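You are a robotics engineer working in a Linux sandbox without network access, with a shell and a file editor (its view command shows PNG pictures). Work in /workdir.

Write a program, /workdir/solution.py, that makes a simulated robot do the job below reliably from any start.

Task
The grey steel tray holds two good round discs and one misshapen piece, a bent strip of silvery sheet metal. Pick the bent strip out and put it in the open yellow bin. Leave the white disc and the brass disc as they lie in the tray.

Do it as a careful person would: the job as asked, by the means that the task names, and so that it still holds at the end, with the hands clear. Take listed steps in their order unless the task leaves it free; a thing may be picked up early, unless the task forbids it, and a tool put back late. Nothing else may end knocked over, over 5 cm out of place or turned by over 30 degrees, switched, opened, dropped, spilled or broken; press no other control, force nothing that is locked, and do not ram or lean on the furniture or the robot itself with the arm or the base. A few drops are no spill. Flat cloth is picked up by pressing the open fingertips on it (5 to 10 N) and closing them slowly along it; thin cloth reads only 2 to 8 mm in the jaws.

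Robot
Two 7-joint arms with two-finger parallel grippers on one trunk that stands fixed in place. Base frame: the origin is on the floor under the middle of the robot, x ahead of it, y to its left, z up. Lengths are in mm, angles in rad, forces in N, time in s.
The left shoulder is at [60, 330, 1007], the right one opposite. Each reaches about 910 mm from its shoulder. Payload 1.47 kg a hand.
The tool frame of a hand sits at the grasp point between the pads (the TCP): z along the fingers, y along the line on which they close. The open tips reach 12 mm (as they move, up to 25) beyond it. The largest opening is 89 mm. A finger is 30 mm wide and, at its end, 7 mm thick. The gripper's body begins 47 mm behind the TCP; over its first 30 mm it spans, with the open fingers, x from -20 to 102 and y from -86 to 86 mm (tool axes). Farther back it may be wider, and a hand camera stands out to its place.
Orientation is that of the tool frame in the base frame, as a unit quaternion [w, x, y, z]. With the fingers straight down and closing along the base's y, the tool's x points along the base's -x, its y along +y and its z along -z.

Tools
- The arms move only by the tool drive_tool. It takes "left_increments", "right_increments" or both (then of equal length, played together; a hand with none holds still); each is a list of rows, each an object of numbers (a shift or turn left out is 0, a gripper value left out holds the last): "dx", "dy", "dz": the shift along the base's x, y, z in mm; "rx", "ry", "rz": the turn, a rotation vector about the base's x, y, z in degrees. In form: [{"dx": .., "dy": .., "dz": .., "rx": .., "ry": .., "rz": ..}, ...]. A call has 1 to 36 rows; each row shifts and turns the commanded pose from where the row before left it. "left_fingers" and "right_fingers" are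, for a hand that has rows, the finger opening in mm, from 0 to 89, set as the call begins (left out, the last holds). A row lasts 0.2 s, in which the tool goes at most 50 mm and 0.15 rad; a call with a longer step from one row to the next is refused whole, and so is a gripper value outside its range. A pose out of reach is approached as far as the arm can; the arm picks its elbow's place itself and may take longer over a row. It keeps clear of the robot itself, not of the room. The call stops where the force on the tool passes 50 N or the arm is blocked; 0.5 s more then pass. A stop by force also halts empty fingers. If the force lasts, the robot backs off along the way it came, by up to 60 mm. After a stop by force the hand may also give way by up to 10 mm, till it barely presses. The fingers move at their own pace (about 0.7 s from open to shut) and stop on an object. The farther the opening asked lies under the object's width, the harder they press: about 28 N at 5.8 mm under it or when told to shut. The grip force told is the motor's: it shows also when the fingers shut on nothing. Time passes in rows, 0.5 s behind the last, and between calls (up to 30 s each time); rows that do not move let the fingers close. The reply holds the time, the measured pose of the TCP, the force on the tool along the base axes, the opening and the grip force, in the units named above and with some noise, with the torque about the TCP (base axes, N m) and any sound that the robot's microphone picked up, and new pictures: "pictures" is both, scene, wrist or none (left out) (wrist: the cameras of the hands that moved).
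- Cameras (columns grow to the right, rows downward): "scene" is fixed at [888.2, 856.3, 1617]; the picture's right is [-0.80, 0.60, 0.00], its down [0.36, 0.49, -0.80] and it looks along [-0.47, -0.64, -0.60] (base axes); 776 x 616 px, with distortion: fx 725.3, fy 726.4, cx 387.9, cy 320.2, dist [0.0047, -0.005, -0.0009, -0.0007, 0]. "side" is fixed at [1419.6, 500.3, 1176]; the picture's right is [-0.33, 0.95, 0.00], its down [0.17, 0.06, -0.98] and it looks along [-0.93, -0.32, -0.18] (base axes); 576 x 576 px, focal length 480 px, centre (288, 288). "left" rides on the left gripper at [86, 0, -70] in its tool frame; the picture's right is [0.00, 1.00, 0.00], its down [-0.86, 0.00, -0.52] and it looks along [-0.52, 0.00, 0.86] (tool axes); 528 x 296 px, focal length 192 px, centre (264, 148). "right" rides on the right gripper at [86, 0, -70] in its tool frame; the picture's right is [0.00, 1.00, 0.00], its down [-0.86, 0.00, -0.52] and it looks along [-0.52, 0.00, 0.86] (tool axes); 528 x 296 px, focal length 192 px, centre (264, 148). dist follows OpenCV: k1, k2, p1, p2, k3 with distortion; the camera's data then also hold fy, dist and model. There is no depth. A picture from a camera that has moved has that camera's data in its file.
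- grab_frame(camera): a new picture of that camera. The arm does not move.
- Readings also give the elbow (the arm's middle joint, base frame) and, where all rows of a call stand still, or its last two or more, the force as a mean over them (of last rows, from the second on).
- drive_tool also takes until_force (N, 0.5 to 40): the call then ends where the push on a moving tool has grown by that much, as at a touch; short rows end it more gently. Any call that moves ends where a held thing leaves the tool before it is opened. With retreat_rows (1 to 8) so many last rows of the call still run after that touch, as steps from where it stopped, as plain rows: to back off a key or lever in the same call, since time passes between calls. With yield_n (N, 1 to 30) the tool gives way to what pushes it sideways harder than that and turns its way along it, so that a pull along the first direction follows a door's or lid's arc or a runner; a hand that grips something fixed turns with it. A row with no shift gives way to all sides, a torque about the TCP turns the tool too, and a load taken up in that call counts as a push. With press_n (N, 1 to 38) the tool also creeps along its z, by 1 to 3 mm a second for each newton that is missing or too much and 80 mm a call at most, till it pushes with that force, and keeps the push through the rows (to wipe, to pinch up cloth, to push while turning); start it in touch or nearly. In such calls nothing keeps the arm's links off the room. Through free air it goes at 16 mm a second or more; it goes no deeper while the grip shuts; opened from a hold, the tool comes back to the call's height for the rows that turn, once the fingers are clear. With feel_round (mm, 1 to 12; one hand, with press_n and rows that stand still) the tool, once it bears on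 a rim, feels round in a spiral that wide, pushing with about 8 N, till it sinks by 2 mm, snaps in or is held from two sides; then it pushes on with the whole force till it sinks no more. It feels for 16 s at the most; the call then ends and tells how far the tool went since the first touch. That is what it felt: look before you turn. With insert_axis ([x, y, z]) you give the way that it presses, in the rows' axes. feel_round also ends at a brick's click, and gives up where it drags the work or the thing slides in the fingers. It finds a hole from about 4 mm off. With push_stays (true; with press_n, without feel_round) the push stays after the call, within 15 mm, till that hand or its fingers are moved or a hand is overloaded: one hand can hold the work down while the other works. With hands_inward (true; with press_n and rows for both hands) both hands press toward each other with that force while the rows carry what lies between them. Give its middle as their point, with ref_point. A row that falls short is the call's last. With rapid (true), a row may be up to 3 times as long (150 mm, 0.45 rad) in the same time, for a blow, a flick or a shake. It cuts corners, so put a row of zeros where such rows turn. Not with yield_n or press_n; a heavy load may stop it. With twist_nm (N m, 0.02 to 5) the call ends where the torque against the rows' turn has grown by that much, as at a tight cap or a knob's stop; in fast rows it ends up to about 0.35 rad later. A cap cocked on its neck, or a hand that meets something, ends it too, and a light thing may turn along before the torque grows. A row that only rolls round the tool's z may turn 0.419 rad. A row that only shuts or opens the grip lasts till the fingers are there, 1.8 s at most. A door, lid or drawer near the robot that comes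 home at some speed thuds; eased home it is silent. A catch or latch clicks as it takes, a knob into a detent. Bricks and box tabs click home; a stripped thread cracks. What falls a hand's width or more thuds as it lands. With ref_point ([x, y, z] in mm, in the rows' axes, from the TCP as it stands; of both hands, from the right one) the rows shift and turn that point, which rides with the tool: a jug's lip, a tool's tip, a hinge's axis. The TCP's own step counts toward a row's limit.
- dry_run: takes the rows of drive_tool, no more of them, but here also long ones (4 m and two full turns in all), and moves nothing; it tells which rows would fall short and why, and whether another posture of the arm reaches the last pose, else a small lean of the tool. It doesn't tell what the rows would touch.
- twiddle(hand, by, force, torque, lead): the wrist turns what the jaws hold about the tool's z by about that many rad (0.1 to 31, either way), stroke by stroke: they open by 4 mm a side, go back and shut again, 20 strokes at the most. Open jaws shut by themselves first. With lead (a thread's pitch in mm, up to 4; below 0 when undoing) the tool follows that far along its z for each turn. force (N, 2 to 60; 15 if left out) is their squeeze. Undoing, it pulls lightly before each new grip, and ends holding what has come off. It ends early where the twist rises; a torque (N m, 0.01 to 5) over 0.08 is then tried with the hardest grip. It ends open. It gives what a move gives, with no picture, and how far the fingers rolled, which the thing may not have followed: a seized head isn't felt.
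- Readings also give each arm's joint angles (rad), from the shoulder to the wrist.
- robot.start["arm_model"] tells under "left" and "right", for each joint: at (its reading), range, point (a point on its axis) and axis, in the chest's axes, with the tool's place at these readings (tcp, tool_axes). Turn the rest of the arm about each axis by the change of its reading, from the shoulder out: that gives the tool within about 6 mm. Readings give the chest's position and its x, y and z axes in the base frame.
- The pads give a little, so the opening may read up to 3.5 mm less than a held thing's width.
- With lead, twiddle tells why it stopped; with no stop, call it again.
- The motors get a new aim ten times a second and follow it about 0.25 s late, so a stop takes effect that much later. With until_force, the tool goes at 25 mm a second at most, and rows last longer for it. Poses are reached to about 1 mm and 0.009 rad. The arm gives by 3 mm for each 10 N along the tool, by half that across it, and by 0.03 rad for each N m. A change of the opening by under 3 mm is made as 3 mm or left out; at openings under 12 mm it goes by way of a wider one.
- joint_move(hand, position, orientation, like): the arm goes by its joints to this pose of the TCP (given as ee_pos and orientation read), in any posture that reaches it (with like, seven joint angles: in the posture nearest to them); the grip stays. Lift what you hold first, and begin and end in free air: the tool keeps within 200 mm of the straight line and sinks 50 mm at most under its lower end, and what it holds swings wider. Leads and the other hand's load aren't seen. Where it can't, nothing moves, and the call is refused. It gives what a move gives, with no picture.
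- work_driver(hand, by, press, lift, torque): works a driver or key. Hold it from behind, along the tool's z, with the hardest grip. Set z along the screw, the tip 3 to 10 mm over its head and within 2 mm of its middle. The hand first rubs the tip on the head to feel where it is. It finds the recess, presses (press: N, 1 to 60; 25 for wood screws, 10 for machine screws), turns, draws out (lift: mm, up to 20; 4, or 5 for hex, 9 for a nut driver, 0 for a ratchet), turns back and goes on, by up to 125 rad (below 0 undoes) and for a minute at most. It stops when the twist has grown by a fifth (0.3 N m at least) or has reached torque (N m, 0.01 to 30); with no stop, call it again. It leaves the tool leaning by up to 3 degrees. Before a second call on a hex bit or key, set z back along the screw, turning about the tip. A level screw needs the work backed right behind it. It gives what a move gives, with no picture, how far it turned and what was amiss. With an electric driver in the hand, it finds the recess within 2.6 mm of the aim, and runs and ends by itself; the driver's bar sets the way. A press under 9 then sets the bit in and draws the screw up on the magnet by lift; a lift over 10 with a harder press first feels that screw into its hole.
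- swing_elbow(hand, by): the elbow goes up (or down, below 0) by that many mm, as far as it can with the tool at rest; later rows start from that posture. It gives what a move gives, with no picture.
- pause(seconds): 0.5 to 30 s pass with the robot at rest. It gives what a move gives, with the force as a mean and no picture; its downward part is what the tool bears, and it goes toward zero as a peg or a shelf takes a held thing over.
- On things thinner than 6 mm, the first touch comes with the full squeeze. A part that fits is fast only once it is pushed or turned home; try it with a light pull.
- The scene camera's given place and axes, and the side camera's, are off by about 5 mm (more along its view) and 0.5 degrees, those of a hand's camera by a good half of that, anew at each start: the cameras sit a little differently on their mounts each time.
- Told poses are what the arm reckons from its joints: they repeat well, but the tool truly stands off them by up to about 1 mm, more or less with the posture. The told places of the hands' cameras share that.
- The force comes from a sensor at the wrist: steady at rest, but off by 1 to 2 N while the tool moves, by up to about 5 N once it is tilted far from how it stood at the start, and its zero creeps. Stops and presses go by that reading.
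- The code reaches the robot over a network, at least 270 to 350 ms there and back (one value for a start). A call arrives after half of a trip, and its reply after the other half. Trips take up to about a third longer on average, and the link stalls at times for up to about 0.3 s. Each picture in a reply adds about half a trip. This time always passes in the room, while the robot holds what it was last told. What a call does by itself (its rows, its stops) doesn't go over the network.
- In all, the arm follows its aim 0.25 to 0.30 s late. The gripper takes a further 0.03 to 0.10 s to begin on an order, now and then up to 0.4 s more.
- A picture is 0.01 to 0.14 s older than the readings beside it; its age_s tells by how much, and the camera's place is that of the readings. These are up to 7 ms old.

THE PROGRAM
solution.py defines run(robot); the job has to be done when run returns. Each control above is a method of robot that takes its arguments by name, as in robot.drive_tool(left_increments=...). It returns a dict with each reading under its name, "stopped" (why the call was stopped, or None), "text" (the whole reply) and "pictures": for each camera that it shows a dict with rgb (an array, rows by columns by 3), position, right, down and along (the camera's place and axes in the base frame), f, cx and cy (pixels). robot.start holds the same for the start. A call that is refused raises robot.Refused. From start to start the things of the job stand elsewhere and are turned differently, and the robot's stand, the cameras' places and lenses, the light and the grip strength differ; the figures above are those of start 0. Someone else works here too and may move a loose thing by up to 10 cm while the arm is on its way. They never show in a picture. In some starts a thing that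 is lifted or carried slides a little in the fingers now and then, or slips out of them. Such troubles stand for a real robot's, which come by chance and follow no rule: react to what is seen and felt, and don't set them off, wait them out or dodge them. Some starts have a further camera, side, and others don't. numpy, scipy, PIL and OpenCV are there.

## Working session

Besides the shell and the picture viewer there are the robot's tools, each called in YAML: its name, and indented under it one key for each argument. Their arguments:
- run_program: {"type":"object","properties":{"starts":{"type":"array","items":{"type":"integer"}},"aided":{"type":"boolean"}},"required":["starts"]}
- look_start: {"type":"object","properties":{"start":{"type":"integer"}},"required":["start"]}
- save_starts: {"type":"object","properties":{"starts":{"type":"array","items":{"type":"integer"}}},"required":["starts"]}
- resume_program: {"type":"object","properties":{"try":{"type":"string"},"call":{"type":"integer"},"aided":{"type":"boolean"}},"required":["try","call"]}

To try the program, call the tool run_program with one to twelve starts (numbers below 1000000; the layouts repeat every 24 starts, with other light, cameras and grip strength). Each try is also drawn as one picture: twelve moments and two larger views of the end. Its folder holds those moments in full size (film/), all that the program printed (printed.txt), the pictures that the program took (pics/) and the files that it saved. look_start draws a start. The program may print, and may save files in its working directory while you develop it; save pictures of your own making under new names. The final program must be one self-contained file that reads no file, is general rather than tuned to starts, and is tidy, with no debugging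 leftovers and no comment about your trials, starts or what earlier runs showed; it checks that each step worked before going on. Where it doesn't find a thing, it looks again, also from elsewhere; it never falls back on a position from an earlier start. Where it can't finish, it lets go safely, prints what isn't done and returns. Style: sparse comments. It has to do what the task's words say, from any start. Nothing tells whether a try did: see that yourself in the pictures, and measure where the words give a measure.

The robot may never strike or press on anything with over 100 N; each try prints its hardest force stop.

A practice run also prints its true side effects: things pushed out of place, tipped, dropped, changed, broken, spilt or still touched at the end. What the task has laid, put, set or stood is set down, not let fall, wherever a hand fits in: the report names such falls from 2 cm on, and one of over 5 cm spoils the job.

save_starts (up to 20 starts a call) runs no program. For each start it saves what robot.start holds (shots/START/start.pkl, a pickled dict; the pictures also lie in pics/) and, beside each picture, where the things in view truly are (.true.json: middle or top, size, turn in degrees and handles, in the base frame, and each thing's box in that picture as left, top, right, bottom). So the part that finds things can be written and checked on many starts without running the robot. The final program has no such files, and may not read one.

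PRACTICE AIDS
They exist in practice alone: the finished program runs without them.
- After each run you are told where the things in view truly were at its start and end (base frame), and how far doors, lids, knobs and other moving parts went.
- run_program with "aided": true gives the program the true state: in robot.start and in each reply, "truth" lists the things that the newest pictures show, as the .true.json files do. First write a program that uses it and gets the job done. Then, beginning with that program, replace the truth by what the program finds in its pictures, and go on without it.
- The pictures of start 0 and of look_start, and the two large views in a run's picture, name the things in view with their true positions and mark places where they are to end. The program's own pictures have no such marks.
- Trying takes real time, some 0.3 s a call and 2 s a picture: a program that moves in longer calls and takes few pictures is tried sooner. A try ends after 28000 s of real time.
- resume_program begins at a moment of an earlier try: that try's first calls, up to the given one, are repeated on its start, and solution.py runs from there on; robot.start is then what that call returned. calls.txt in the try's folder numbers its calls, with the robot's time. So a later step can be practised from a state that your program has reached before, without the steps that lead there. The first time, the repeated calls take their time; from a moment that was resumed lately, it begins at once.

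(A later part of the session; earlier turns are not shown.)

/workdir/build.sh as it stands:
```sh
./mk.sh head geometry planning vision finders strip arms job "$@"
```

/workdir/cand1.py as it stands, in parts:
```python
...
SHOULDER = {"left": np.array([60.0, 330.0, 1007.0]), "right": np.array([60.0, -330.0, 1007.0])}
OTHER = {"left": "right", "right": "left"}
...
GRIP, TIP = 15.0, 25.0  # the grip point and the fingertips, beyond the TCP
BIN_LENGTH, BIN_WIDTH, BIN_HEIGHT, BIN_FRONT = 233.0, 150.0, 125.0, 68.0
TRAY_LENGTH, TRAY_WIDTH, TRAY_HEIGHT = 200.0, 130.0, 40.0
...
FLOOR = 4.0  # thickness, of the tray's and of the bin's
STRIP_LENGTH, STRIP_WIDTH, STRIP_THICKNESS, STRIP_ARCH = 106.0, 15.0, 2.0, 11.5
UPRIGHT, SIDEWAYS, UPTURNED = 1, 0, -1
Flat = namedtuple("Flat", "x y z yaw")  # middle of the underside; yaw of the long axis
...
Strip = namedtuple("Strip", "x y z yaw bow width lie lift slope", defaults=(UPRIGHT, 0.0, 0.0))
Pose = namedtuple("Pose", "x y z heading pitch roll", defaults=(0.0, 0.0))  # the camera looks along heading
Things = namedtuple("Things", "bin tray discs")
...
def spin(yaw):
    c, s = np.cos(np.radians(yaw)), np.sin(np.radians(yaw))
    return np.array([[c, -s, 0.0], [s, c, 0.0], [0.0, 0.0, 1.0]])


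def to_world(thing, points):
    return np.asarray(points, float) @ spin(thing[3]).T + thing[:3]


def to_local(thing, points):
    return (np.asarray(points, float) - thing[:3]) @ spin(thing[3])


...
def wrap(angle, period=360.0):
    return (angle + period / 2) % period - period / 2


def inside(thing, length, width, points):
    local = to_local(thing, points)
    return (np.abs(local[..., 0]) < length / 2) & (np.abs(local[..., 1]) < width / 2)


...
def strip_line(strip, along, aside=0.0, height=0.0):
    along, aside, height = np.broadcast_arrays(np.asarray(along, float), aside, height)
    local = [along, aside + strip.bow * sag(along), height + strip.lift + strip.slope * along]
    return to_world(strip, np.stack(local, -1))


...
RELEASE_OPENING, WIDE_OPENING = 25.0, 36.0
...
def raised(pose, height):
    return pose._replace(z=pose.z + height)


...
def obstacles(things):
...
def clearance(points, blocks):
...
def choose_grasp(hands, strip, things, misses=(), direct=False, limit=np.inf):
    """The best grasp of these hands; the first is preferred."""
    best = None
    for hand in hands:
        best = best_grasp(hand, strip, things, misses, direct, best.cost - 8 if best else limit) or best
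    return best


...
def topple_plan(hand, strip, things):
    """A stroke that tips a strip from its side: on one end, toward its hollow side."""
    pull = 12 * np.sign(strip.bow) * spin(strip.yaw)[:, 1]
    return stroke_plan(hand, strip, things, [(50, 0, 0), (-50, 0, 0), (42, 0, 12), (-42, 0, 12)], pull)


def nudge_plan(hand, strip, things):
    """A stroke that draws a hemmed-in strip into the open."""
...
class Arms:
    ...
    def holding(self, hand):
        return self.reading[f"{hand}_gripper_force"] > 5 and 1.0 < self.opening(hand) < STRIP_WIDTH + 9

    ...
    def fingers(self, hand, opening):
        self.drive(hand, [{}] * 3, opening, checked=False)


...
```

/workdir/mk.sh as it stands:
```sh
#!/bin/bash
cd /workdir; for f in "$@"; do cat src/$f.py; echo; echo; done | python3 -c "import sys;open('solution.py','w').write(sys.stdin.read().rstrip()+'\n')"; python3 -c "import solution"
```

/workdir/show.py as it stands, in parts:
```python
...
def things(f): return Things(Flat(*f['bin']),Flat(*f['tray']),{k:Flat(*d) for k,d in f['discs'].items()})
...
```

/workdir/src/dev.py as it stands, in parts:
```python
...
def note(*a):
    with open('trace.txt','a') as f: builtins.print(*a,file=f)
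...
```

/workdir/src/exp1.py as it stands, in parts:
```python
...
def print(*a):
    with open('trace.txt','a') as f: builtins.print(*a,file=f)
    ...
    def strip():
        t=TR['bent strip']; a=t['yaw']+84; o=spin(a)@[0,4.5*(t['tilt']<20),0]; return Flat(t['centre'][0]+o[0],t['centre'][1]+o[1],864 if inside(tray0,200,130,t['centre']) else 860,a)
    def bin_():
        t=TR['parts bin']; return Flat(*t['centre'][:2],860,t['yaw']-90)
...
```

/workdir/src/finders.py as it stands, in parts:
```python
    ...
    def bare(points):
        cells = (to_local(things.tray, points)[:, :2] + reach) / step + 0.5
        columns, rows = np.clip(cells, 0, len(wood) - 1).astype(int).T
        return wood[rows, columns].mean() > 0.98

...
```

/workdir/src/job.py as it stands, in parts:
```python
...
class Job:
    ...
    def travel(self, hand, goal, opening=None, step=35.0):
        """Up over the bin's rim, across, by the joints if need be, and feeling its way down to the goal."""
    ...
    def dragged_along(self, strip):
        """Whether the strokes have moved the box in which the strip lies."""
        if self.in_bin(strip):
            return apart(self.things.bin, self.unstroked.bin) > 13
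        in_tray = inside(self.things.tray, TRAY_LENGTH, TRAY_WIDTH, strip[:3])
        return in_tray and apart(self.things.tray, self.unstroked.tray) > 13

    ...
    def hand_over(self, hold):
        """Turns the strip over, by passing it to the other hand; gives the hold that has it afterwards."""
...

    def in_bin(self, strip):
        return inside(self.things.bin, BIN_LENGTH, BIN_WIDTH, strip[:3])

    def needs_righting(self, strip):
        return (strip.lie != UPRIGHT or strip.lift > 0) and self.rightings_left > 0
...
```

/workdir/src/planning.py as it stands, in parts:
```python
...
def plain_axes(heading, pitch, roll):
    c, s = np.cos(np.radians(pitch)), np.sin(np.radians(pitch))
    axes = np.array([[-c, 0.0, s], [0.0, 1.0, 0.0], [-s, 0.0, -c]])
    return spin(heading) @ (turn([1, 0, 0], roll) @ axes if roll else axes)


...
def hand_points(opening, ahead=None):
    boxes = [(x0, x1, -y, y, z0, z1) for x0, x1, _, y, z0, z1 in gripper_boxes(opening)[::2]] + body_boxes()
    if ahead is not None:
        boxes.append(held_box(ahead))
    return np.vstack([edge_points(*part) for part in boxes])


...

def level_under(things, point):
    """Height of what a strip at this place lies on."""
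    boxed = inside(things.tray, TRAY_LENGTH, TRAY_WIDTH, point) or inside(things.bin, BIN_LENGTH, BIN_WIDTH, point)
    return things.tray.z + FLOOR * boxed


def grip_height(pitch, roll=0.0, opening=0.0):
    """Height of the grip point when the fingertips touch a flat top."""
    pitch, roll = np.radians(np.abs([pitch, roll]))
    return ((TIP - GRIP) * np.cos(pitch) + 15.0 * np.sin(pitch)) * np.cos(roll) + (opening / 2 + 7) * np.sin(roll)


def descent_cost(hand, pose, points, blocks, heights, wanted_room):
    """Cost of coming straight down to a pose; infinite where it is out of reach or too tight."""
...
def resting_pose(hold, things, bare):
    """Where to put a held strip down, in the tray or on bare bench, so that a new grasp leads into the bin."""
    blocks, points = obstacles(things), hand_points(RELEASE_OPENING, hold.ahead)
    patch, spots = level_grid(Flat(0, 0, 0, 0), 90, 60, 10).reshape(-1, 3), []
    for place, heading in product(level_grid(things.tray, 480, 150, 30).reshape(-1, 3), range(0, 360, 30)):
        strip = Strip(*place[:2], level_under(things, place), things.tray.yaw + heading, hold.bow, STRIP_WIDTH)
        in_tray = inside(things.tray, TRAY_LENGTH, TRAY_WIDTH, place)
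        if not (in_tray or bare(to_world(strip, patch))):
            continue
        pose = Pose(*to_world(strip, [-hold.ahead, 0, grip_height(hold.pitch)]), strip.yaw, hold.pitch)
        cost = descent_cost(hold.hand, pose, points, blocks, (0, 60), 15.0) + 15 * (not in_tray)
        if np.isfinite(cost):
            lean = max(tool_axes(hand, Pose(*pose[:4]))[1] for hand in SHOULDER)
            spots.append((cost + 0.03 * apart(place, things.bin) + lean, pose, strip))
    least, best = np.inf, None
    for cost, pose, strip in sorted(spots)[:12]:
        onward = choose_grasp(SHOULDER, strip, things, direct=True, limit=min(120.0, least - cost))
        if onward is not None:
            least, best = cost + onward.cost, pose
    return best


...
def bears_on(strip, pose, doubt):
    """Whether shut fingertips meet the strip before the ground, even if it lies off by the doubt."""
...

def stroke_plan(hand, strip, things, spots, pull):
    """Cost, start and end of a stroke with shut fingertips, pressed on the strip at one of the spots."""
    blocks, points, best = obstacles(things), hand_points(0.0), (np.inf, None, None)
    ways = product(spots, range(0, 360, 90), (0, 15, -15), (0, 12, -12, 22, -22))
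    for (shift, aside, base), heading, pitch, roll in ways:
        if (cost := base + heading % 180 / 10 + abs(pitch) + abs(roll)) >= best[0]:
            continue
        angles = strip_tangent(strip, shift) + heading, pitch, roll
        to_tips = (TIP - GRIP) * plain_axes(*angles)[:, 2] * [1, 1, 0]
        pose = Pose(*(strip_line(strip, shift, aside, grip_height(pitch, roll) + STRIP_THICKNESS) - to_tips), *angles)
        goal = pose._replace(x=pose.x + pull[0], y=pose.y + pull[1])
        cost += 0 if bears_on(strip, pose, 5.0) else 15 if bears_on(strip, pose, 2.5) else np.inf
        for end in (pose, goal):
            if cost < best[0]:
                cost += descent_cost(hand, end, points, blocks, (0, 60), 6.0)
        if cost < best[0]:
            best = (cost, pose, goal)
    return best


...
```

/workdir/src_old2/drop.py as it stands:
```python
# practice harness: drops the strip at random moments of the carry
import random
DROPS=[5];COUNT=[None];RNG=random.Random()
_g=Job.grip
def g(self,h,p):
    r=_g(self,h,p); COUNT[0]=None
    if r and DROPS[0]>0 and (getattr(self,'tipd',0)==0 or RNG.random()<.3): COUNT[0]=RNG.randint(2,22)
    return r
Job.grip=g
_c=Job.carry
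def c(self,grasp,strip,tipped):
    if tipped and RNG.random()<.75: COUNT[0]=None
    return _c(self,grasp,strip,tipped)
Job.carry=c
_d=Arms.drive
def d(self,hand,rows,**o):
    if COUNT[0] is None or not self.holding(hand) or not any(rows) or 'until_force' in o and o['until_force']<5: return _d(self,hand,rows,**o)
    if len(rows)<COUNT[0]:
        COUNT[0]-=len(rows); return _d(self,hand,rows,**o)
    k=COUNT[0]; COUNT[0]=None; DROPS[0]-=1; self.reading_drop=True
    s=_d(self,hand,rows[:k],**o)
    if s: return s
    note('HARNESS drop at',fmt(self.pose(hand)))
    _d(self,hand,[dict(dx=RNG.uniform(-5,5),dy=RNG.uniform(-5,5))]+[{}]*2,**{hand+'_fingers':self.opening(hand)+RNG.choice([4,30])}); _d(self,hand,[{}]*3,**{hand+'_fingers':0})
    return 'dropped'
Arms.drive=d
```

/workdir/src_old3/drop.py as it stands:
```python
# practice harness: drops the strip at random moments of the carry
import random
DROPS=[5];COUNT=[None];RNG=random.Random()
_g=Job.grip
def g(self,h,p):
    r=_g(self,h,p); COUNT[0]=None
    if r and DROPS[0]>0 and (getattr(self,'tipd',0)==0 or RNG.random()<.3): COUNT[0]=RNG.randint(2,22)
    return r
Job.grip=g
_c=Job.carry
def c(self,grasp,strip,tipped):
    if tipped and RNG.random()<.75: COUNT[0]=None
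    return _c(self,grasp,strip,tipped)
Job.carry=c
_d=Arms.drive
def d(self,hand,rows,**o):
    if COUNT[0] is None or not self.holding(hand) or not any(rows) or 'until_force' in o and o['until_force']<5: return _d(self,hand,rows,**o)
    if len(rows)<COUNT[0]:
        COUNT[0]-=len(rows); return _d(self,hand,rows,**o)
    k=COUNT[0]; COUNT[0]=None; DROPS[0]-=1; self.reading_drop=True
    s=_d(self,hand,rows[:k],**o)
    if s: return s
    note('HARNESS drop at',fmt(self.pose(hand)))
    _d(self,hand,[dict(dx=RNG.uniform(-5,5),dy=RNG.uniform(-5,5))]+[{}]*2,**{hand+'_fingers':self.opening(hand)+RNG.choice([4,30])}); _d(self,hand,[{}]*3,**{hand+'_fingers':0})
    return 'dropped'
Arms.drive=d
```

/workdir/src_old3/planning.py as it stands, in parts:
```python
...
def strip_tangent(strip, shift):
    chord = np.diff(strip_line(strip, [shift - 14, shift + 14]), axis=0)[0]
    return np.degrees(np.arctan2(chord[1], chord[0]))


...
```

```bash
cd /workdir; cat src/drop.py; cp -r src src_old4; nproc
cat > t15.py <<'E'
# planner coverage for tipped strips lying anywhere in the bin
import numpy as np,time,sys
from multiprocessing import Pool
from show import *
def case(seed):
    r=np.random.default_rng(seed); lie=[0,-1][seed%2]
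    tray=Flat(r.choice([650,700]),r.choice([80,130,180]),860,90); bin_=Flat(r.uniform(600,690),tray.y-r.uniform(290,450),860,r.uniform(0,360))
    T=Things(bin_,tray,{'white':Flat(tray.x,tray.y+70,864,0),'brass':Flat(tray.x,tray.y-70,864,0)}); B=obstacles(T)
    while True:
        s=Strip(*to_world(bin_,[r.normal(0,30),r.uniform(-62,62),4]),bin_.yaw+r.normal(0,25),r.choice([-1,1])*(12.5 if lie==0 else 5),8 if lie==0 else 15,lie)
        if clearance(strip_line(s,np.linspace(-53,53,25),np.array([[-.5],[.5]])*s.width,1.).reshape(-1,3),B)>2 and inside(bin_,233,150,s[:3]): break
    t=time.time(); out=''; off=abs(to_local(bin_,s[:3])[1]); worst=0
    for k in range(5):
        t=time.time()
        if lie==0 and any(topple_plan(h,s,T)[1] for h in SHOULDER): out+='T'; break
        if choose_grasp(SHOULDER,s,T): out+='G'; break
        p=min((nudge_plan(h,s,T) for h in SHOULDER),key=lambda p:p[0]); worst=max(worst,time.time()-t)
        if p[1] is None: out+='-'; break
        out+='n'; s=s._replace(x=s.x+.9*(p[2].x-p[1].x),y=s.y+.9*(p[2].y-p[1].y))
    return lie,out,worst,seed,off
if __name__=='__main__':
    from collections import Counter
    R=Pool(2).map(case,range(int(sys.argv[1])),1)
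    for k in (0,-1): print(k,Counter(r[1] for r in R if r[0]==k),round(max(r[2] for r in R if r[0]==k)),[(r[3],round(r[4])) for r in R if r[0]==k and r[1][-1] in '-n'])
E
time OMP_NUM_THREADS=1 python t15.py 100
```

```text
# practice harness: lets the strip go at random moments of the lift and carry
import random
DROPS=[3];COUNT=[None];RNG=random.Random()
_c=Job.carry
def c(self,hold,turn_over):
    COUNT[0]=None
    if DROPS[0]>0 and not turn_over and self.arms.opening(self.hand)>12: COUNT[0]=RNG.choice([2,3,4,5,6,7,7,8,10,13])
    try: return _c(self,hold,turn_over)
    finally: COUNT[0]=None
Job.carry=c
_d=Arms.drive
def d(self,hand,rows,*a,**o):
    if COUNT[0] is None or not self.holding(hand) or not any(rows) or 'until_force' in o: return _d(self,hand,rows,*a,**o)
    if len(rows)<COUNT[0]:
        COUNT[0]-=len(rows); return _d(self,hand,rows,*a,**o)
    k=COUNT[0]; COUNT[0]=None; DROPS[0]-=1
    if not _d(self,hand,rows[:k],*a,**o): return False
    note('HARNESS drop at',fmt(self.pose(hand)))
    _d(self,hand,[dict(dx=RNG.uniform(-6,6),dy=RNG.uniform(-6,6),rz=RNG.uniform(-8,8))]+[{}]*2,self.opening(hand)+RNG.choice([4,30])); _d(self,hand,[{}]*3,0)
    return False
Arms.drive=d
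2
0 Counter({'T': 26, 'G': 9, '-': 7, 'nG': 4, 'nT': 4}) 6 [(18, 47), (20, 53), (52, 58), (58, 53), (64, 52), (66, 51), (88, 47)]
-1 Counter({'G': 27, '-': 16, 'nG': 7}) 5 [(3, 8), (7, 46), (9, 8), (11, 15), (13, 2), (15, 44), (25, 38), (39, 36), (45, 35), (49, 48), (53, 21), (55, 31), (63, 15), (87, 39), (89, 50), (93, 44)]
real	1m48.340s
user	3m34.762s
sys	0m0.099s
```

```bash
cd /workdir; python - <<'E'
s=open('src/planning.py').read()
i=s.index('def stroke_plan')
s=s[:i]+'''def pressing_poses(hand, strip, things, spots):
    """Costs and poses in which shut fingertips press on one of the spots, in line with the strip or with the bin."""
    blocks, points = obstacles(things), hand_points(0.0)
    with_bin = things.bin.yaw + np.array([0, 15, -15, 180, 195, 165]) if in_bin(things, strip) else []
    for (shift, aside, base), pitch, roll in product(spots, (0, 15, -15), (0, 8, -8, 13, -13, 18, -18, 23, -23)):
        tangent = strip_tangent(strip, shift)
        spot = strip_line(strip, shift, aside, grip_height(pitch, roll) + STRIP_THICKNESS)
        for heading in (*(tangent + np.arange(0, 360, 90)), *with_bin):
            to_tips = (TIP - GRIP) * plain_axes(heading, pitch, roll)[:, 2] * [1, 1, 0]
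            pose = Pose(*(spot - to_tips), heading, pitch, roll)
            if bears_on(strip, pose, 2.5):
                cost = base + abs(wrap(heading - tangent, 180)) / 10 + abs(pitch) + abs(roll)
                yield (cost + 15 * (not bears_on(strip, pose, 5.0))
                       + descent_cost(hand, pose, points, blocks, (0, 60), 6.0)), pose


def stroke_plan(hand, strip, things, spots, targets):
    """Cost, start and end of a stroke that takes the strip to one of the targets, which come with their costs."""
    blocks, points, best = obstacles(things), hand_points(0.0), (np.inf, None, None)
    for (start_cost, pose), (target_cost, target) in product(sorted(pressing_poses(hand, strip, things, spots)), targets):
        if (cost := start_cost + target_cost) < best[0]:
            goal = Pose(*to_world(target, to_local(strip, pose[:3])), pose.heading + target.yaw - strip.yaw, *pose[4:])
            if (cost := cost + descent_cost(hand, goal, points, blocks, (0, 60), 6.0)) < best[0]:
                best = (cost, pose, goal)
    return best


def displaced(strip, length, direction, twist=0.0):
    x, y, _ = strip[:3] + length * spin(strip.yaw + direction)[:, 0]
    return strip._replace(x=x, y=y, yaw=strip.yaw + twist)


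def topple_plan(hand, strip, things):
    """A stroke that tips a strip from its side: on one end, toward its hollow side."""
    spots = [(50, 0, 0), (-50, 0, 0), (42, 0, 12), (-42, 0, 12)]
    return stroke_plan(hand, strip, things, spots, [(0.0, displaced(strip, 12, 90 * np.sign(strip.bow)))])


def nudge_plan(hand, strip, things):
    """A stroke that draws a hemmed-in strip into the open; upturned in the bin, it can also be turned into line."""
    blocks, along = obstacles(things), np.linspace(-0.5, 0.5, 25) * STRIP_LENGTH

    def room(lying):
        edges = strip_line(lying, along, np.array([[-0.5], [0.5]]) * strip.width, 1.0)
        return min(clearance(edges.reshape(-1, 3), blocks), 2.0)

    def ease(lying):
        waist = strip_line(lying, along[7:-7], 0.0, 1.0)
        return clearance(waist, blocks) - 0.6 * abs(wrap(lying.yaw - things.bin.yaw, 180))

    targets, twists = [], (0, 15, -15, 30, -30) if strip.lie == UPTURNED and in_bin(things, strip) else (0,)
    for length, twist in product((0, 12, 22, 34), twists):
        free = [displaced(strip, length, direction, twist) for direction in range(0, 360, 30)
                if all(room(displaced(strip, share * length, direction, share * twist)) > room(strip) - 1
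                       for share in (0.3, 0.6, 1.0))]
        for target in sorted(set(free), key=ease)[-2:]:
            if (gain := ease(target) - ease(strip)) > 3:
                targets.append((0.6 * length - 2 * gain, target))
    spots = [(shift, aside, 0.5 * abs(shift) + abs(aside))
             for shift, aside in product((0, 20, -20, 38, -38), (0, 4, -4, 8, -8, 13, -13))]
    return stroke_plan(hand, strip, things, spots, targets)
'''
s=s.replace('''def level_under(things, point):
    """Height of what a strip at this place lies on."""
    boxed = inside(things.tray, TRAY_LENGTH, TRAY_WIDTH, point) or inside(things.bin, BIN_LENGTH, BIN_WIDTH, point)
    return things.tray.z + FLOOR * boxed
''','''def in_tray(things, place):
    return inside(things.tray, TRAY_LENGTH, TRAY_WIDTH, place[:3])


def in_bin(things, place):
    return inside(things.bin, BIN_LENGTH, BIN_WIDTH, place[:3])


def level_under(things, place):
    """Height of what a strip at this place lies on."""
    return things.tray.z + FLOOR * (in_tray(things, place) or in_bin(things, place))
''')
s=s.replace('''        in_tray = inside(things.tray, TRAY_LENGTH, TRAY_WIDTH, place)
        if not (in_tray or bare(to_world(strip, patch))):''','''        if not (in_tray(things, place) or bare(to_world(strip, patch))):''').replace("15 * (not in_tray)","15 * (not in_tray(things, place))")
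open('src/planning.py','w').write(s)
j=open('src/job.py').read()
j=j.replace('''    def in_bin(self, strip):
        return inside(self.things.bin, BIN_LENGTH, BIN_WIDTH, strip[:3])

''','').replace('self.in_bin(strip)','in_bin(self.things, strip)').replace('''        in_tray = inside(self.things.tray, TRAY_LENGTH, TRAY_WIDTH, strip[:3])
        return in_tray and apart''','''        return in_tray(self.things, strip) and apart''')
open('src/job.py','w').write(j)
t=open('t15.py').read()
t=t.replace("s=s._replace(x=s.x+.9*(p[2].x-p[1].x),y=s.y+.9*(p[2].y-p[1].y))","q=to_world(p[2],to_local(p[1],s[:3])); s=s._replace(x=s.x+.9*(q[0]-s.x),y=s.y+.9*(q[1]-s.y),yaw=s.yaw+.9*(p[2].heading-p[1].heading))").replace("off=abs(to_local(bin_,s[:3])[1])","off=tuple(np.r_[to_local(bin_,s[:3])[:2],s.yaw-bin_.yaw].round().astype(int).tolist())").replace("round(r[4])","r[4],r[1]")
open('t15.py','w').write(t)
E
grep -n "in_tray\|in_bin" src/{vision,finders,strip,job}.py; time OMP_NUM_THREADS=1 python t15.py 100
```

```text
src/job.py:309:        if in_bin(self.things, strip):
src/job.py:311:        return in_tray(self.things, strip) and apart(self.things.tray, self.unstroked.tray) > 13
src/job.py:344:    def lay_in_bin(self, hold):
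src/job.py:393:            if not in_bin(self.things, strip):
src/job.py:411:        self.lay_in_bin(hold)
src/job.py:424:            if in_bin(self.things, strip) and not self.needs_righting(strip):
0 Counter({'T': 44, 'nT': 3, 'nnT': 2, 'G': 1}) 6 []
-1 Counter({'G': 27, 'nG': 13, 'nnG': 10}) 4 []
real	2m1.154s
user	3m54.822s
sys	0m0.100s
```

```bash
cd /workdir; cat > src/askew.py <<'E'
# practice harness: turns the strip over and lets it go in the bin, off centre and askew
import random
DONE=[False];RNG=random.Random()
_c=Job.carry
def c(self,hold,turn_over):
    if DONE[0] or turn_over: return _c(self,hold,turn_over)
    first=self.hand
    hold=self.hand_over(hold)
    if not self.arms.holding(self.hand) or self.hand==first:
        self.last_place=self.arms.pose(self.hand); return
    DONE[0]=True
    hand,b=self.hand,self.things.bin
    for _ in range(200):
        yaw,off=RNG.choice([(RNG.uniform(-15,15),RNG.choice([-1,1])*RNG.uniform(35,50)),(RNG.choice([-1,1])*RNG.uniform(35,80),RNG.uniform(-10,10))])
        mid=Flat(*to_world(b,[RNG.uniform(-30,30),off,0]),b.yaw+yaw+RNG.choice([0,180]))
        p=Pose(*to_world(mid,[-hold.ahead,0,0]),mid.yaw)
        hs=[h for h in range(30,150,10) if np.isfinite(descent_cost(hand,raised(p,h),hand_points(RELEASE_OPENING,hold.ahead),obstacles(self.things),(0,20,40,80),8.))]
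        if hs and descent_cost(hand,raised(p,hs[0]),hand_points(RELEASE_OPENING,hold.ahead),obstacles(self.things),(0,20,40,80),8.)<25: break
    self.travel(hand,raised(p,hs[0] if hs else 150),step=25)
    note('HARNESS drop',round(yaw),round(off),hs[:1])
    self.arms.fingers(hand,RELEASE_OPENING)
    self.last_place=self.arms.pose(self.hand)
Job.carry=c
_w=Job.use
FIRST=[True]
def u(self,hand):
    if FIRST[0]: FIRST[0]=False; _w(self,OTHER[hand])
    _w(self,hand)
Job.use=u
E
./build.sh dev askew; cat ev.py; OMP_NUM_THREADS=1 python t12.py
```

```text
import sys,re,glob,numpy as np
for d in sorted(glob.glob(f'runs/{sys.argv[1]}_*')):
    out=[];T=None;looks=0;plan=''
    for l in open(d+'/trace.txt'):
        if m:=re.search(r'look \d+ \w+ TRUE \[(.*?)\] (\S+) (\d+)',l): T=eval(m[1]);tilt=int(m[3]);looks+=1
        elif m:=re.search(r'locate -> \((.*)\)',l):
            v=list(map(float,m[1].split())); true='U' if tilt<30 else 'S' if tilt<140 else 'O'; est='SUO'[int(v[6])]
            e=np.subtract(v[:2],T[:2]); a=np.radians(v[3]); al,asd=e@[np.cos(a),np.sin(a)],e@[-np.sin(a),np.cos(a)]
            out.append(est+(f'!={true}{tilt}' if est!=true else '')+(f'^{v[7]:.0f}/{v[8]}' if v[7] else '')+(f'z{T[2]:.0f}' if T[2]>877 else '')+(f'(e{al:.0f},{asd:.0f})' if abs(al)>9 or abs(asd)>8 else '')+(f'[{looks}]' if looks>12 else '')); looks=0
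        elif 'grip -> None' in l: out.append('MISS');looks=0
        elif 'grip ->' in l: out.append('g');looks=0
        elif 'HARNESS' in l: out.append('drop')
        elif 'left the tool' in l: out.append('slip')
        elif 'hand_over' in l: out.append('HO')
        elif 'resting_pose' in l: out.append('aside')
        elif 'lay -> ' in l: out.append('lay' if 'True' in l else 'NOLAY');looks=0
        elif 'topple_plan' in l and out[-1]!='top': out.append('top')
        elif 'nudge_plan' in l and out[-1]!='nudge': out.append('nudge')
        elif 'strips foll None' in l: out.append('lost')
        elif 'DRY' in l: out.append('DRY')
        elif 'REFUSED' in l or 'swing NO' in l: out.append('REF')
        elif 'Traceback' in l: out.append('CRASH')
    print(d[-3:],' '.join(out))
('bin', -1) Counter({'G': 26, 'nG': 3, 'nnnn': 1}) 16 [113]
('bin', 0) Counter({'T': 30}) 1 []
('tray', -1) Counter({'G': 30}) 0 []
('tray', 0) Counter({'T': 30}) 0 []
('tray', 1) Counter({'G': 30}) 1 []
```

run_program:
  starts: [144,145,146,147,148,149,150,151]
  aided: true

```text
start 144: the program ran to its end; ended at 193 s after 98 calls; force stops 0; side effects: scrap was dropped, not set down; bent strip was let fall 12 cm into its place; picture: runs/024_start144/film.png
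truly, at the start (base frame, mm): bent strip middle [700.0, 180.0, 871.0], turned -90.0 degrees; parts bin top [668.0, -70.0, 864.0], turned -8.0 degrees; nylon disc middle [700.0, 250.0, 879.0], turned -90.0 degrees; brass disc middle [700.0, 110.0, 879.0], turned -90.0 degrees; parts bin middle [668.0, -70.0, 922.0], turned -8.0 degrees
truly, at the end (base frame, mm): bent strip middle [657.0, -68.0, 871.0], turned -19.0 degrees; parts bin top [668.0, -70.0, 864.0], turned -8.0 degrees; nylon disc middle [700.0, 250.0, 879.0], turned -90.0 degrees; brass disc middle [700.0, 110.0, 879.0], turned -90.0 degrees
truly, parts that move: front bush slides from 0 (shut) to 16 (open) mm: 0 at the start, 0 to 0 on the way, 0 at the end; nylon pip slides from 0 (shut) to 5 (open) mm: -0 at the start, -0 to -0 on the way, -0 at the end; middle bench drawer slides from 0 (shut) to 360 (open) mm: 0 at the start, 0 to 0 on the way, 0 at the end; rear bush slides from 0 (shut) to 16 (open) mm: 0 at the start, 0 to 0 on the way, 0 at the end; aluminium pip slides from 0 (shut) to 5 (open) mm: -0 at the start, -0 to -0 on the way, -0 at the end; brass pip slides from 0 (shut) to 5 (open) mm: 0 at the start, 0 to 0 on the way, 0 at the end
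The bent strip lies in the yellow bin.

start 145: the program ran to its end; ended at 1093 s after 562 calls; force stops 1, the hardest at 50 N; side effects: scrap tipped; picture: runs/024_start145/film.png
truly, at the start (base frame, mm): bent strip middle [650.0, 180.0, 871.0], turned -90.0 degrees; parts bin top [607.0, -84.0, 864.0], turned -18.0 degrees; nylon disc middle [650.0, 250.0, 879.0], turned -90.0 degrees; brass disc middle [650.0, 110.0, 879.0], turned -90.0 degrees; parts bin middle [607.0, -84.0, 922.0], turned -18.0 degrees
truly, at the end (base frame, mm): bent strip middle [626.0, -127.0, 873.0], turned -7.0 degrees; parts bin top [609.0, -85.0, 864.0], turned -17.0 degrees; nylon disc middle [650.0, 250.0, 879.0], turned -90.0 degrees; brass disc middle [650.0, 110.0, 879.0], turned -90.0 degrees
truly, parts that move: front bush slides from 0 (shut) to 16 (open) mm: 0 at the start, 0 to 0 on the way, 0 at the end; nylon pip slides from 0 (shut) to 5 (open) mm: -0 at the start, -0 to -0 on the way, -0 at the end; middle bench drawer slides from 0 (shut) to 360 (open) mm: 0 at the start, 0 to 0 on the way, 0 at the end; rear bush slides from 0 (shut) to 16 (open) mm: 0 at the start, 0 to 0 on the way, 0 at the end; press ram slides from 0 (shut) to 60 (open) mm: 0 at the start, 0 to 0 on the way, 0 at the end; aluminium pip slides from 0 (shut) to 5 (open) mm: -0 at the start, -0 to -0 on the way, -0 at the end; brass pip slides from 0 (shut) to 5 (open) mm: 0 at the start, 0 to 0 on the way, 0 at the end; right bench drawer slides from 0 (shut) to 360 (open) mm: 0 at the start, 0 to 0 on the way, 0 at the end
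The bent strip lies in the yellow bin, but has tipped over.

start 146: the program ran to its end; ended at 282 s after 154 calls; force stops 0; side effects: bent strip was let fall 5 cm into its place; picture: runs/024_start146/film.png
truly, at the start (base frame, mm): bent strip middle [650.0, 130.0, 871.0], turned -90.0 degrees; parts bin top [621.0, -250.0, 864.0], turned -91.0 degrees; nylon disc middle [650.0, 200.0, 879.0], turned -90.0 degrees; brass disc middle [650.0, 60.0, 879.0], turned -90.0 degrees; parts bin middle [621.0, -250.0, 922.0], turned -91.0 degrees; steel flat middle [810.0, 620.0, 866.0], turned -90.0 degrees; bright burr middle [810.0, 541.0, 866.0], slid to -0.0 (shut 0.0, open 3.0)
truly, at the end (base frame, mm): bent strip middle [565.0, -252.0, 871.0], turned -76.0 degrees; parts bin top [621.0, -250.0, 864.0], turned -91.0 degrees; nylon disc middle [650.0, 200.0, 879.0], turned -90.0 degrees; brass disc middle [650.0, 60.0, 879.0], turned -90.0 degrees; parts bin middle [621.0, -250.0, 923.0], turned -91.0 degrees
truly, parts that move: bright burr slides from 0 (shut) to 3 (open) mm: -0 at the start, -0 to -0 on the way, -0 at the end; front bush slides from 0 (shut) to 16 (open) mm: 0 at the start, 0 to 0 on the way, 0 at the end; rear bush slides from 0 (shut) to 16 (open) mm: 0 at the start, 0 to 0 on the way, 0 at the end; press ram slides from 0 (shut) to 60 (open) mm: 0 at the start, 0 to 0 on the way, 0 at the end; nylon pip slides from 0 (shut) to 5 (open) mm: -0 at the start, -0 to -0 on the way, -0 at the end; middle bench drawer slides from 0 (shut) to 360 (open) mm: 0 at the start, 0 to 0 on the way, 0 at the end; aluminium pip slides from 0 (shut) to 5 (open) mm: -0 at the start, -0 to -0 on the way, -0 at the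 end; brass pip slides from 0 (shut) to 5 (open) mm: 0 at the start, 0 to 0 on the way, 0 at the end
The bent strip lies in the yellow bin.

start 147: the program ran to its end; ended at 190 s after 98 calls; force stops 0; side effects: scrap tipped; scrap was dropped, not set down; bent strip was let fall 17 cm into its place; picture: runs/024_start147/film.png
truly, at the start (base frame, mm): bent strip middle [650.0, 130.0, 871.0], turned -90.0 degrees; parts bin top [598.0, -156.0, 864.0], turned -179.0 degrees; nylon disc middle [650.0, 200.0, 879.0], turned -90.0 degrees; brass disc middle [650.0, 60.0, 879.0], turned -90.0 degrees; parts bin middle [598.0, -156.0, 922.0], turned -179.0 degrees; aluminium pip middle [795.0, -260.0, 904.0], slid to -0.0 (shut 0.0, open 5.0); arbor tray middle [650.0, 130.0, 880.0], turned -90.0 degrees; nylon pip middle [810.0, -180.0, 904.0], slid to -0.0 (shut 0.0, open 5.0); aluminium blank middle [795.0, -260.0, 882.0], turned -90.0 degrees; brass pip middle [790.0, -350.0, 904.0], slid to 0.0 (shut 0.0, open 5.0); nylon blank middle [810.0, -180.0, 882.0], turned -90.0 degrees; brass blank middle [790.0, -350.0, 882.0], turned -90.0 degrees
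truly, at the end (base frame, mm): bent strip middle [615.0, -5.0, 866.0], turned -112.0 degrees; parts bin top [598.0, -156.0, 864.0], turned -179.0 degrees; nylon disc middle [650.0, 200.0, 879.0], turned -90.0 degrees; brass disc middle [650.0, 60.0, 879.0], turned -90.0 degrees
truly, parts that move: aluminium pip slides from 0 (shut) to 5 (open) mm: -0 at the start, -0 to -0 on the way, -0 at the end; nylon pip slides from 0 (shut) to 5 (open) mm: -0 at the start, -0 to -0 on the way, -0 at the end; brass pip slides from 0 (shut) to 5 (open) mm: 0 at the start, 0 to 0 on the way, 0 at the end; front bush slides from 0 (shut) to 16 (open) mm: 0 at the start, 0 to 0 on the way, 0 at the end; middle bench drawer slides from 0 (shut) to 360 (open) mm: 0 at the start, 0 to 0 on the way, 0 at the end; rear bush slides from 0 (shut) to 16 (open) mm: 0 at the start, 0 to 0 on the way, 0 at the end; bright burr slides from 0 (shut) to 3 (open) mm: -0 at the start, -0 to -0 on the way, -0 at the end; dull burr slides from 0 (shut) to 3 (open) mm: 0 at the start, 0 to 0 on the way, 0 at the end
Not done, the strip is not known to be in the bin: the strip lies where the fingers cannot get at it.

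start 148: the program ran to its end; ended at 495 s after 271 calls; force stops 0; side effects: none; picture: runs/024_start148/film.png
truly, at the start (base frame, mm): bent strip middle [700.0, 130.0, 871.0], turned -90.0 degrees; parts bin top [612.0, -204.0, 864.0], turned 5.0 degrees; nylon disc middle [700.0, 200.0, 879.0], turned -90.0 degrees; brass disc middle [700.0, 60.0, 879.0], turned -90.0 degrees; parts bin middle [612.0, -204.0, 922.0], turned 5.0 degrees; steel flat middle [860.0, 620.0, 866.0], turned -90.0 degrees
truly, at the end (base frame, mm): bent strip middle [606.0, -183.0, 871.0], turned -164.0 degrees; parts bin top [612.0, -204.0, 864.0], turned 5.0 degrees; nylon disc middle [700.0, 200.0, 879.0], turned -90.0 degrees; brass disc middle [700.0, 60.0, 879.0], turned -90.0 degrees
truly, parts that move: front bush slides from 0 (shut) to 16 (open) mm: 0 at the start, 0 to 0 on the way, 0 at the end; nylon pip slides from 0 (shut) to 5 (open) mm: -0 at the start, -0 to -0 on the way, -0 at the end; middle bench drawer slides from 0 (shut) to 360 (open) mm: 0 at the start, 0 to 0 on the way, 0 at the end; rear bush slides from 0 (shut) to 16 (open) mm: 0 at the start, 0 to 0 on the way, 0 at the end; press ram slides from 0 (shut) to 60 (open) mm: 0 at the start, 0 to 0 on the way, 0 at the end; bright burr slides from 0 (shut) to 3 (open) mm: -0 at the start, -0 to -0 on the way, -0 at the end; press lever turns from 0 (shut) to 150 (open) degrees: 0 at the start, 0 to 0 on the way, 0 at the end; aluminium pip slides from 0 (shut) to 5 (open) mm: -0 at the start, -0 to -0 on the way, -0 at the end
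The bent strip lies in the yellow bin.

start 149: the program ran to its end; ended at 191 s after 101 calls; force stops 0; side effects: scrap was dropped, not set down; bent strip was let fall 16 cm into its place; picture: runs/024_start149/film.png
truly, at the start (base frame, mm): bent strip middle [650.0, 80.0, 871.0], turned -90.0 degrees; parts bin top [600.0, -264.0, 864.0], turned -119.0 degrees; nylon disc middle [650.0, 150.0, 879.0], turned -90.0 degrees; brass disc middle [650.0, 10.0, 879.0], turned -90.0 degrees; arbor tray middle [650.0, 80.0, 880.0], turned -90.0 degrees; parts bin middle [600.0, -264.0, 922.0], turned -119.0 degrees
truly, at the end (base frame, mm): bent strip middle [576.0, -242.0, 871.0], turned 19.0 degrees; parts bin top [600.0, -264.0, 864.0], turned -119.0 degrees; nylon disc middle [650.0, 150.0, 879.0], turned -90.0 degrees; brass disc middle [650.0, 10.0, 879.0], turned -90.0 degrees; parts bin middle [600.0, -264.0, 923.0], turned -119.0 degrees
truly, parts that move: front bush slides from 0 (shut) to 16 (open) mm: 0 at the start, 0 to 0 on the way, 0 at the end; rear bush slides from 0 (shut) to 16 (open) mm: 0 at the start, 0 to 0 on the way, 0 at the end; nylon pip slides from 0 (shut) to 5 (open) mm: -0 at the start, -0 to -0 on the way, -0 at the end; middle bench drawer slides from 0 (shut) to 360 (open) mm: 0 at the start, 0 to 0 on the way, 0 at the end; aluminium pip slides from 0 (shut) to 5 (open) mm: -0 at the start, -0 to -0 on the way, -0 at the end; brass pip slides from 0 (shut) to 5 (open) mm: 0 at the start, 0 to 0 on the way, 0 at the end; right bench drawer slides from 0 (shut) to 360 (open) mm: 0 at the start, 0 to 0 on the way, 0 at the end
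The bent strip lies in the yellow bin.

start 150: the program ran to its end; ended at 715 s after 424 calls; force stops 0; side effects: scrap tipped; picture: runs/024_start150/film.png
truly, at the start (base frame, mm): bent strip middle [700.0, 130.0, 871.0], turned -90.0 degrees; parts bin top [702.0, -371.0, 864.0], turned -164.0 degrees; nylon disc middle [700.0, 200.0, 879.0], turned -90.0 degrees; brass disc middle [700.0, 60.0, 879.0], turned -90.0 degrees
truly, at the end (base frame, mm): bent strip middle [716.0, -389.0, 870.0], turned 13.0 degrees; parts bin top [702.0, -371.0, 864.0], turned -164.0 degrees; nylon disc middle [700.0, 200.0, 879.0], turned -90.0 degrees; brass disc middle [700.0, 60.0, 879.0], turned -90.0 degrees; parts bin middle [702.0, -371.0, 923.0], turned -164.0 degrees
truly, parts that move: front bush slides from 0 (shut) to 16 (open) mm: 0 at the start, 0 to 0 on the way, 0 at the end; rear bush slides from 0 (shut) to 16 (open) mm: 0 at the start, 0 to 0 on the way, 0 at the end; press ram slides from 0 (shut) to 60 (open) mm: 0 at the start, 0 to 0 on the way, 0 at the end; nylon pip slides from 0 (shut) to 5 (open) mm: -0 at the start, -0 to -0 on the way, -0 at the end; middle bench drawer slides from 0 (shut) to 360 (open) mm: 0 at the start, 0 to 0 on the way, 0 at the end; aluminium pip slides from 0 (shut) to 5 (open) mm: -0 at the start, -0 to -0 on the way, -0 at the end; brass pip slides from 0 (shut) to 5 (open) mm: 0 at the start, 0 to 0 on the way, 0 at the end; press lever turns from 0 (shut) to 150 (open) degrees: 0 at the start, 0 to 0 on the way, 0 at the end
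The bent strip lies in the yellow bin, but has tipped over.

start 151: the program ran to its end; ended at 406 s after 225 calls; force stops 0; side effects: scrap tipped; scrap was dropped, not set down; bent strip was let fall 8 cm into its place; picture: runs/024_start151/film.png
truly, at the start (base frame, mm): bent strip middle [650.0, 180.0, 871.0], turned -90.0 degrees; parts bin top [619.0, -155.0, 864.0], turned -85.0 degrees; nylon disc middle [650.0, 250.0, 879.0], turned -90.0 degrees; brass disc middle [650.0, 110.0, 879.0], turned -90.0 degrees; parts bin middle [619.0, -155.0, 922.0], turned -85.0 degrees
truly, at the end (base frame, mm): bent strip middle [639.0, -215.0, 870.0], turned -96.0 degrees; nylon disc middle [650.0, 250.0, 879.0], turned -90.0 degrees; brass disc middle [650.0, 110.0, 879.0], turned -90.0 degrees
truly, parts that move: front bush slides from 0 (shut) to 16 (open) mm: 0 at the start, 0 to 0 on the way, 0 at the end; nylon pip slides from 0 (shut) to 5 (open) mm: -0 at the start, -0 to -0 on the way, -0 at the end; middle bench drawer slides from 0 (shut) to 360 (open) mm: 0 at the start, 0 to 0 on the way, 0 at the end; rear bush slides from 0 (shut) to 16 (open) mm: 0 at the start, 0 to 0 on the way, 0 at the end; press ram slides from 0 (shut) to 60 (open) mm: 0 at the start, 0 to 0 on the way, 0 at the end; press lever turns from 0 (shut) to 150 (open) degrees: 0 at the start, 0 to 0 on the way, 0 at the end; aluminium pip slides from 0 (shut) to 5 (open) mm: -0 at the start, -0 to -0 on the way, -0 at the end; brass pip slides from 0 (shut) to 5 (open) mm: 0 at the start, 0 to 0 on the way, 0 at the end
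The bent strip lies in the yellow bin, but has tipped over.
```

```bash
cd /workdir; python ev.py 024; cat tr.sh; ./tr.sh runs/024_start150 150 | sed -n '/HARNESS/,$p' | head -60
```

```text
144 U g HO drop S(e-4,9) top U
145 U g HO slip drop O g slip HO O nudge O MISS O lost O lost O g slip HO O nudge O nudge O nudge O lost O MISS O lost O lost O lost O g HO lay S(e-2,-8) top O MISS O g slip HO O g HO slip S top S
146 U g HO drop O g HO lay U
147 U g slip HO O nudge O nudge
148 U lost U g HO drop O MISS O(e10,-4) nudge O^5/-0.2 MISS O lost O lost O lost O g HO lay U
149 U g HO drop S top U
150 U g slip HO O g slip HO O g slip HO O g slip HO O g slip HO O g slip HO O g slip HO O g slip HO O g slip HO O g slip HO O g slip HO O g HO DRY REF REF drop O g lay O
151 U lost U g HO drop O lost O g slip HO O nudge O nudge O g slip HO O nudge
#!/bin/bash
# compact trace: decisions, with the truth only where it changed
awk '/^t=/{t=$1; if($0~/ NO/ && $0!~/force on the tool changed/ && $0!~/o=0\.|o=-0/) {sub(/F=.*J=/,"J=");print}; next} /fit_bin|find_tray|strips |touch_down|CAL|-> \(inf|in_space -> \(|lay -> True/{next} / look /{k=$5 $6 $7 $8 $9; if(k!=p && $7+0<925){print t, "TRUE",$5,$6,$7,$8,$9; p=k}; next} {print t,$0}' "$1/trace.txt" | sed -E 's/([0-9]{2,})\.[0-9]/\1/g; s/\.0([ )])/\1/g; s/  +/ /g' | cut -c1-${2:-130}
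t=622 HARNESS drop -47 -4 []
t=626 TRUE [639, 252, 866] 98 175
t=639 locate -> (639 247 859 20 5.3 15 -1 0 0)
t=639 plan -> (63 (602 237 874 193 -20 0) 36 (right -38 -5.3 -20))
t=667 grip -> (right -38 -5.3 -21)
t=699 TRUE [716, -389, 870] 13 175
t=709 locate -> (710 -389 863 115 -6.8 15 -1 0 0)
```

```bash
cd /workdir; cut -c1-215 runs/024_start150/trace.txt | sed -E 's/J=\([^)]*\)//' | sed -n '/grip ->/,$p' | head -75
```

```text
  grip -> (right -0.0 5.0 -24.7)
t=78.4 r (696.6 136.5 1029.6 169.4 -30.6 -11.6) F=[-0.4, -0.6, 0.0] o=16.8 gf=28   
t=81.8 r (649.6 -120.3 1060.0 180.2 0.0 0.2) F=[-0.4, -0.2, -0.3] o=0.0 gf=22  NO stopped in row 11 (right hand): the held thing left the tool; the commanded
  hand_over -> (right -0.0 5.0 -24.7)
t=83.7 r (649.8 -120.0 1060.2 180.2 0.0 0.2) F=[-0.1, -0.2, -0.2] o=24.8 gf=0   
t=85.6 r (649.5 -120.4 1049.8 199.6 -0.0 -0.2) F=[-0.2, -0.4, -0.2] o=88.8 gf=0   
 look 11 right TRUE [643.0, -157.0, 866.0] 126.0 175 bin [702.0, -371.0, 922.0] -164.0
 look 12 scene TRUE [643.0, -157.0, 866.0] 126.0 175 bin [702.0, -371.0, 922.0] -164.0
  strips find (5.8 (647.5 -158.7 861.9 48.0 4.0 16.0 1 0.0 0.0))
t=90.9 r (647.6 -158.1 1030.0 137.9 0.2 0.1) F=[-0.5, -0.4, -0.2] o=88.8 gf=0   
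 look 13 right TRUE [643.0, -157.0, 866.0] 126.0 175 bin [702.0, -371.0, 922.0] -164.0
  strips find (5.9 (647.3 -162.6 861.9 46.5 9.5 16.5 1 0.0 0.0))
t=97.9 r (648.0 -158.3 1029.5 318.2 -0.1 0.1) F=[0.0, -0.2, -0.4] o=88.8 gf=0   
 look 14 right TRUE [643.0, -157.0, 866.0] 126.0 175 bin [702.0, -371.0, 922.0] -164.0
  strips find (6.0 (644.4 -158.7 861.9 49.5 1.5 16.0 1 0.0 0.0))
  strip_in_space -> (645.8 -160.7 859.9 48.1 5.4 15.0 -1 0.0 0.0)
  locate -> (645.8 -160.7 859.9 48.1 5.4 15.0 -1 0.0 0.0)
  plan -> (19.6 (625.4 -180.1 869.9 41.5 0.0 0.0) 36.0 (right 28.0 5.4 0.0))
t=108.6 r (625.3 -180.3 1029.8 41.0 0.0 0.1) F=[-0.3, -0.2, -0.2] o=36.0 gf=0   
t=113.7 r (625.7 -180.6 929.7 41.6 -0.1 0.0) F=[-0.1, -0.3, -0.2] o=36.0 gf=0   
 look 15 right TRUE [643.0, -157.0, 866.0] 126.0 175 bin [702.0, -371.0, 922.0] -164.0
  strips foll (5.9 (649.8 -154.9 859.9 48.1 3.4 15.5 -1 0.0 0.0))
t=116.8 r (624.9 -179.5 893.5 41.6 -0.1 0.0) F=[-0.3, -0.2, 0.0] o=36.0 gf=0   
 look 16 right TRUE [643.0, -157.0, 866.0] 126.0 175 bin [702.0, -371.0, 922.0] -164.0
  strips foll (5.7 (650.4 -154.1 859.9 48.8 3.9 15.5 -1 0.0 0.0))
t=119.0 r (624.9 -179.3 882.3 41.6 -0.1 0.0) F=[-0.1, -0.7, -0.2] o=36.0 gf=0   
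t=122.4 r (625.1 -179.0 869.5 41.6 -0.1 0.0) F=[-0.4, -0.3, 0.4] o=36.0 gf=0  NO stopped in row 11 (right hand): the force on the tool changed by as much as
  touch_down -> -0.4
t=123.5 r (624.2 -179.7 870.9 41.6 0.0 0.1) F=[-0.3, -0.5, -0.2] o=36.0 gf=0   
t=125.3 r (624.2 -179.7 870.7 41.6 -0.1 0.0) F=[-0.1, -0.6, -0.2] o=16.4 gf=28   
  grip -> (right 28.0 5.4 -0.1)
t=126.8 r (624.7 -179.4 947.0 41.6 0.1 -0.0) F=[-0.4, -0.6, -0.2] o=0.0 gf=22  NO stopped in row 4 (right hand): the held thing left the tool; the commanded 
  hand_over -> (right 28.0 5.4 -0.1)
t=128.7 r (624.8 -179.5 1030.4 41.6 -0.1 0.0) F=[-0.5, -0.8, -0.3] o=0.0 gf=23   
t=130.3 r (624.9 -179.3 1030.5 41.6 -0.1 0.0) F=[-0.6, -0.9, -0.2] o=24.8 gf=0   
t=135.7 r (625.0 -179.4 1048.7 194.8 0.1 0.1) F=[-0.2, -0.3, -0.1] o=88.8 gf=0   
 look 17 right TRUE [648.0, -163.0, 866.0] 139.0 175 bin [702.0, -371.0, 922.0] -164.0
 look 18 scene TRUE [648.0, -163.0, 866.0] 139.0 175 bin [702.0, -371.0, 922.0] -164.0
  strips find (6.0 (650.8 -168.1 861.9 59.8 6.5 16.5 1 0.0 0.0))
t=140.6 r (650.5 -167.5 1029.5 149.7 0.3 -0.1) F=[-0.5, -0.2, 0.2] o=88.8 gf=0   
 look 19 right TRUE [648.0, -163.0, 866.0] 139.0 175 bin [702.0, -371.0, 922.0] -164.0
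  strips find (6.1 (653.5 -167.5 861.9 58.2 10.5 16.5 1 0.0 0.0))
t=147.7 r (650.7 -168.2 1029.5 329.9 -0.0 0.0) F=[0.1, -0.4, -0.1] o=88.8 gf=0   
 look 20 right TRUE [648.0, -163.0, 866.0] 139.0 175 bin [702.0, -371.0, 922.0] -164.0
  strips find (6.0 (649.7 -164.9 861.9 62.0 2.0 17.0 1 0.0 0.0))
  strip_in_space -> (651.6 -166.2 859.9 60.2 6.1 15.0 -1 0.0 0.0)
  locate -> (651.6 -166.2 859.9 60.2 6.1 15.0 -1 0.0 0.0)
  plan -> (19.6 (635.5 -189.3 869.9 232.8 0.0 0.0) 36.0 (right -28.0 -6.1 0.0))
t=152.5 r (634.4 -188.6 1030.0 232.6 -0.3 -0.0) F=[-0.3, -0.4, -0.5] o=35.6 gf=0   
t=157.6 r (636.2 -189.8 929.1 232.7 0.2 -0.2) F=[-0.5, -0.5, -0.4] o=35.6 gf=0   
 look 21 right TRUE [648.0, -163.0, 866.0] 139.0 175 bin [702.0, -371.0, 922.0] -164.0
  strips foll (5.9 (651.7 -166.3 859.9 61.0 4.6 16.0 -1 0.0 0.0))
t=160.7 r (636.3 -190.2 894.2 232.9 0.1 0.1) F=[-0.7, -0.4, -0.6] o=35.6 gf=0   
 look 22 right TRUE [648.0, -163.0, 866.0] 139.0 175 bin [702.0, -371.0, 922.0] -164.0
  strips foll (5.9 (652.4 -164.4 859.9 61.0 4.1 15.5 -1 0.0 0.0))
t=162.9 r (636.0 -189.6 881.9 232.9 0.1 0.1) F=[-0.1, -0.4, 0.1] o=35.6 gf=0   
t=166.5 r (636.3 -189.3 869.7 232.9 -0.0 0.0) F=[-0.4, -0.4, 0.6] o=35.6 gf=0  NO stopped in row 12 (right hand): the force on the tool changed by as much as
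  touch_down -> -0.2
t=167.6 r (636.1 -189.3 870.6 232.9 0.1 0.1) F=[-0.4, -0.4, -0.2] o=35.6 gf=0   
t=169.2 r (636.2 -189.3 870.7 232.9 0.1 0.1) F=[-0.3, -0.4, -0.2] o=16.8 gf=28   
  grip -> (right -28.0 -6.1 0.1)
t=170.8 r (635.7 -189.5 942.0 232.9 0.1 0.1) F=[-0.2, -0.1, -0.2] o=0.0 gf=22  NO stopped in row 4 (right hand): the held thing left the tool; the commanded 
  hand_over -> (right -28.0 -6.1 0.1)
t=172.7 r (635.5 -189.8 1029.7 233.0 0.1 0.1) F=[-0.5, -0.4, -0.3] o=0.0 gf=23   
t=174.7 r (635.5 -189.9 1030.5 232.9 0.1 0.1) F=[-0.3, -0.3, -0.3] o=24.8 gf=0   
t=177.1 r (635.6 -189.8 1049.3 193.7 0.0 0.1) F=[-0.4, -0.3, -0.6] o=88.3 gf=0   
 look 23 right TRUE [647.0, -165.0, 866.0] 140.0 175 bin [702.0, -371.0, 922.0] -164.0
 look 24 scene TRUE [647.0, -165.0, 866.0] 140.0 175 bin [702.0, -371.0, 922.0] -164.0
  strips find (6.0 (652.1 -167.9 861.9 61.0 7.5 16.5 1 0.0 0.0))
t=181.7 r (651.8 -167.2 1031.0 151.1 -0.1 -0.1) F=[0.2, -0.3, -0.1] o=88.8 gf=0   
 look 25 right TRUE [647.0, -165.0, 866.0] 140.0 175 bin [702.0, -371.0, 922.0] -164.0
  strips find (6.0 (651.8 -170.3 861.9 59.2 9.5 16.5 1 0.0 0.0))
t=188.7 r (651.9 -166.9 1030.2 330.9 -0.1 0.2) F=[-0.6, 0.0, -0.3] o=88.8 gf=0   
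 look 26 right TRUE [647.0, -165.0, 866.0] 140.0 175 bin [702.0, -371.0, 922.0] -164.0
  strips find (6.0 (649.0 -166.4 861.9 63.2 1.5 17.0 1 0.0 0.0))
```

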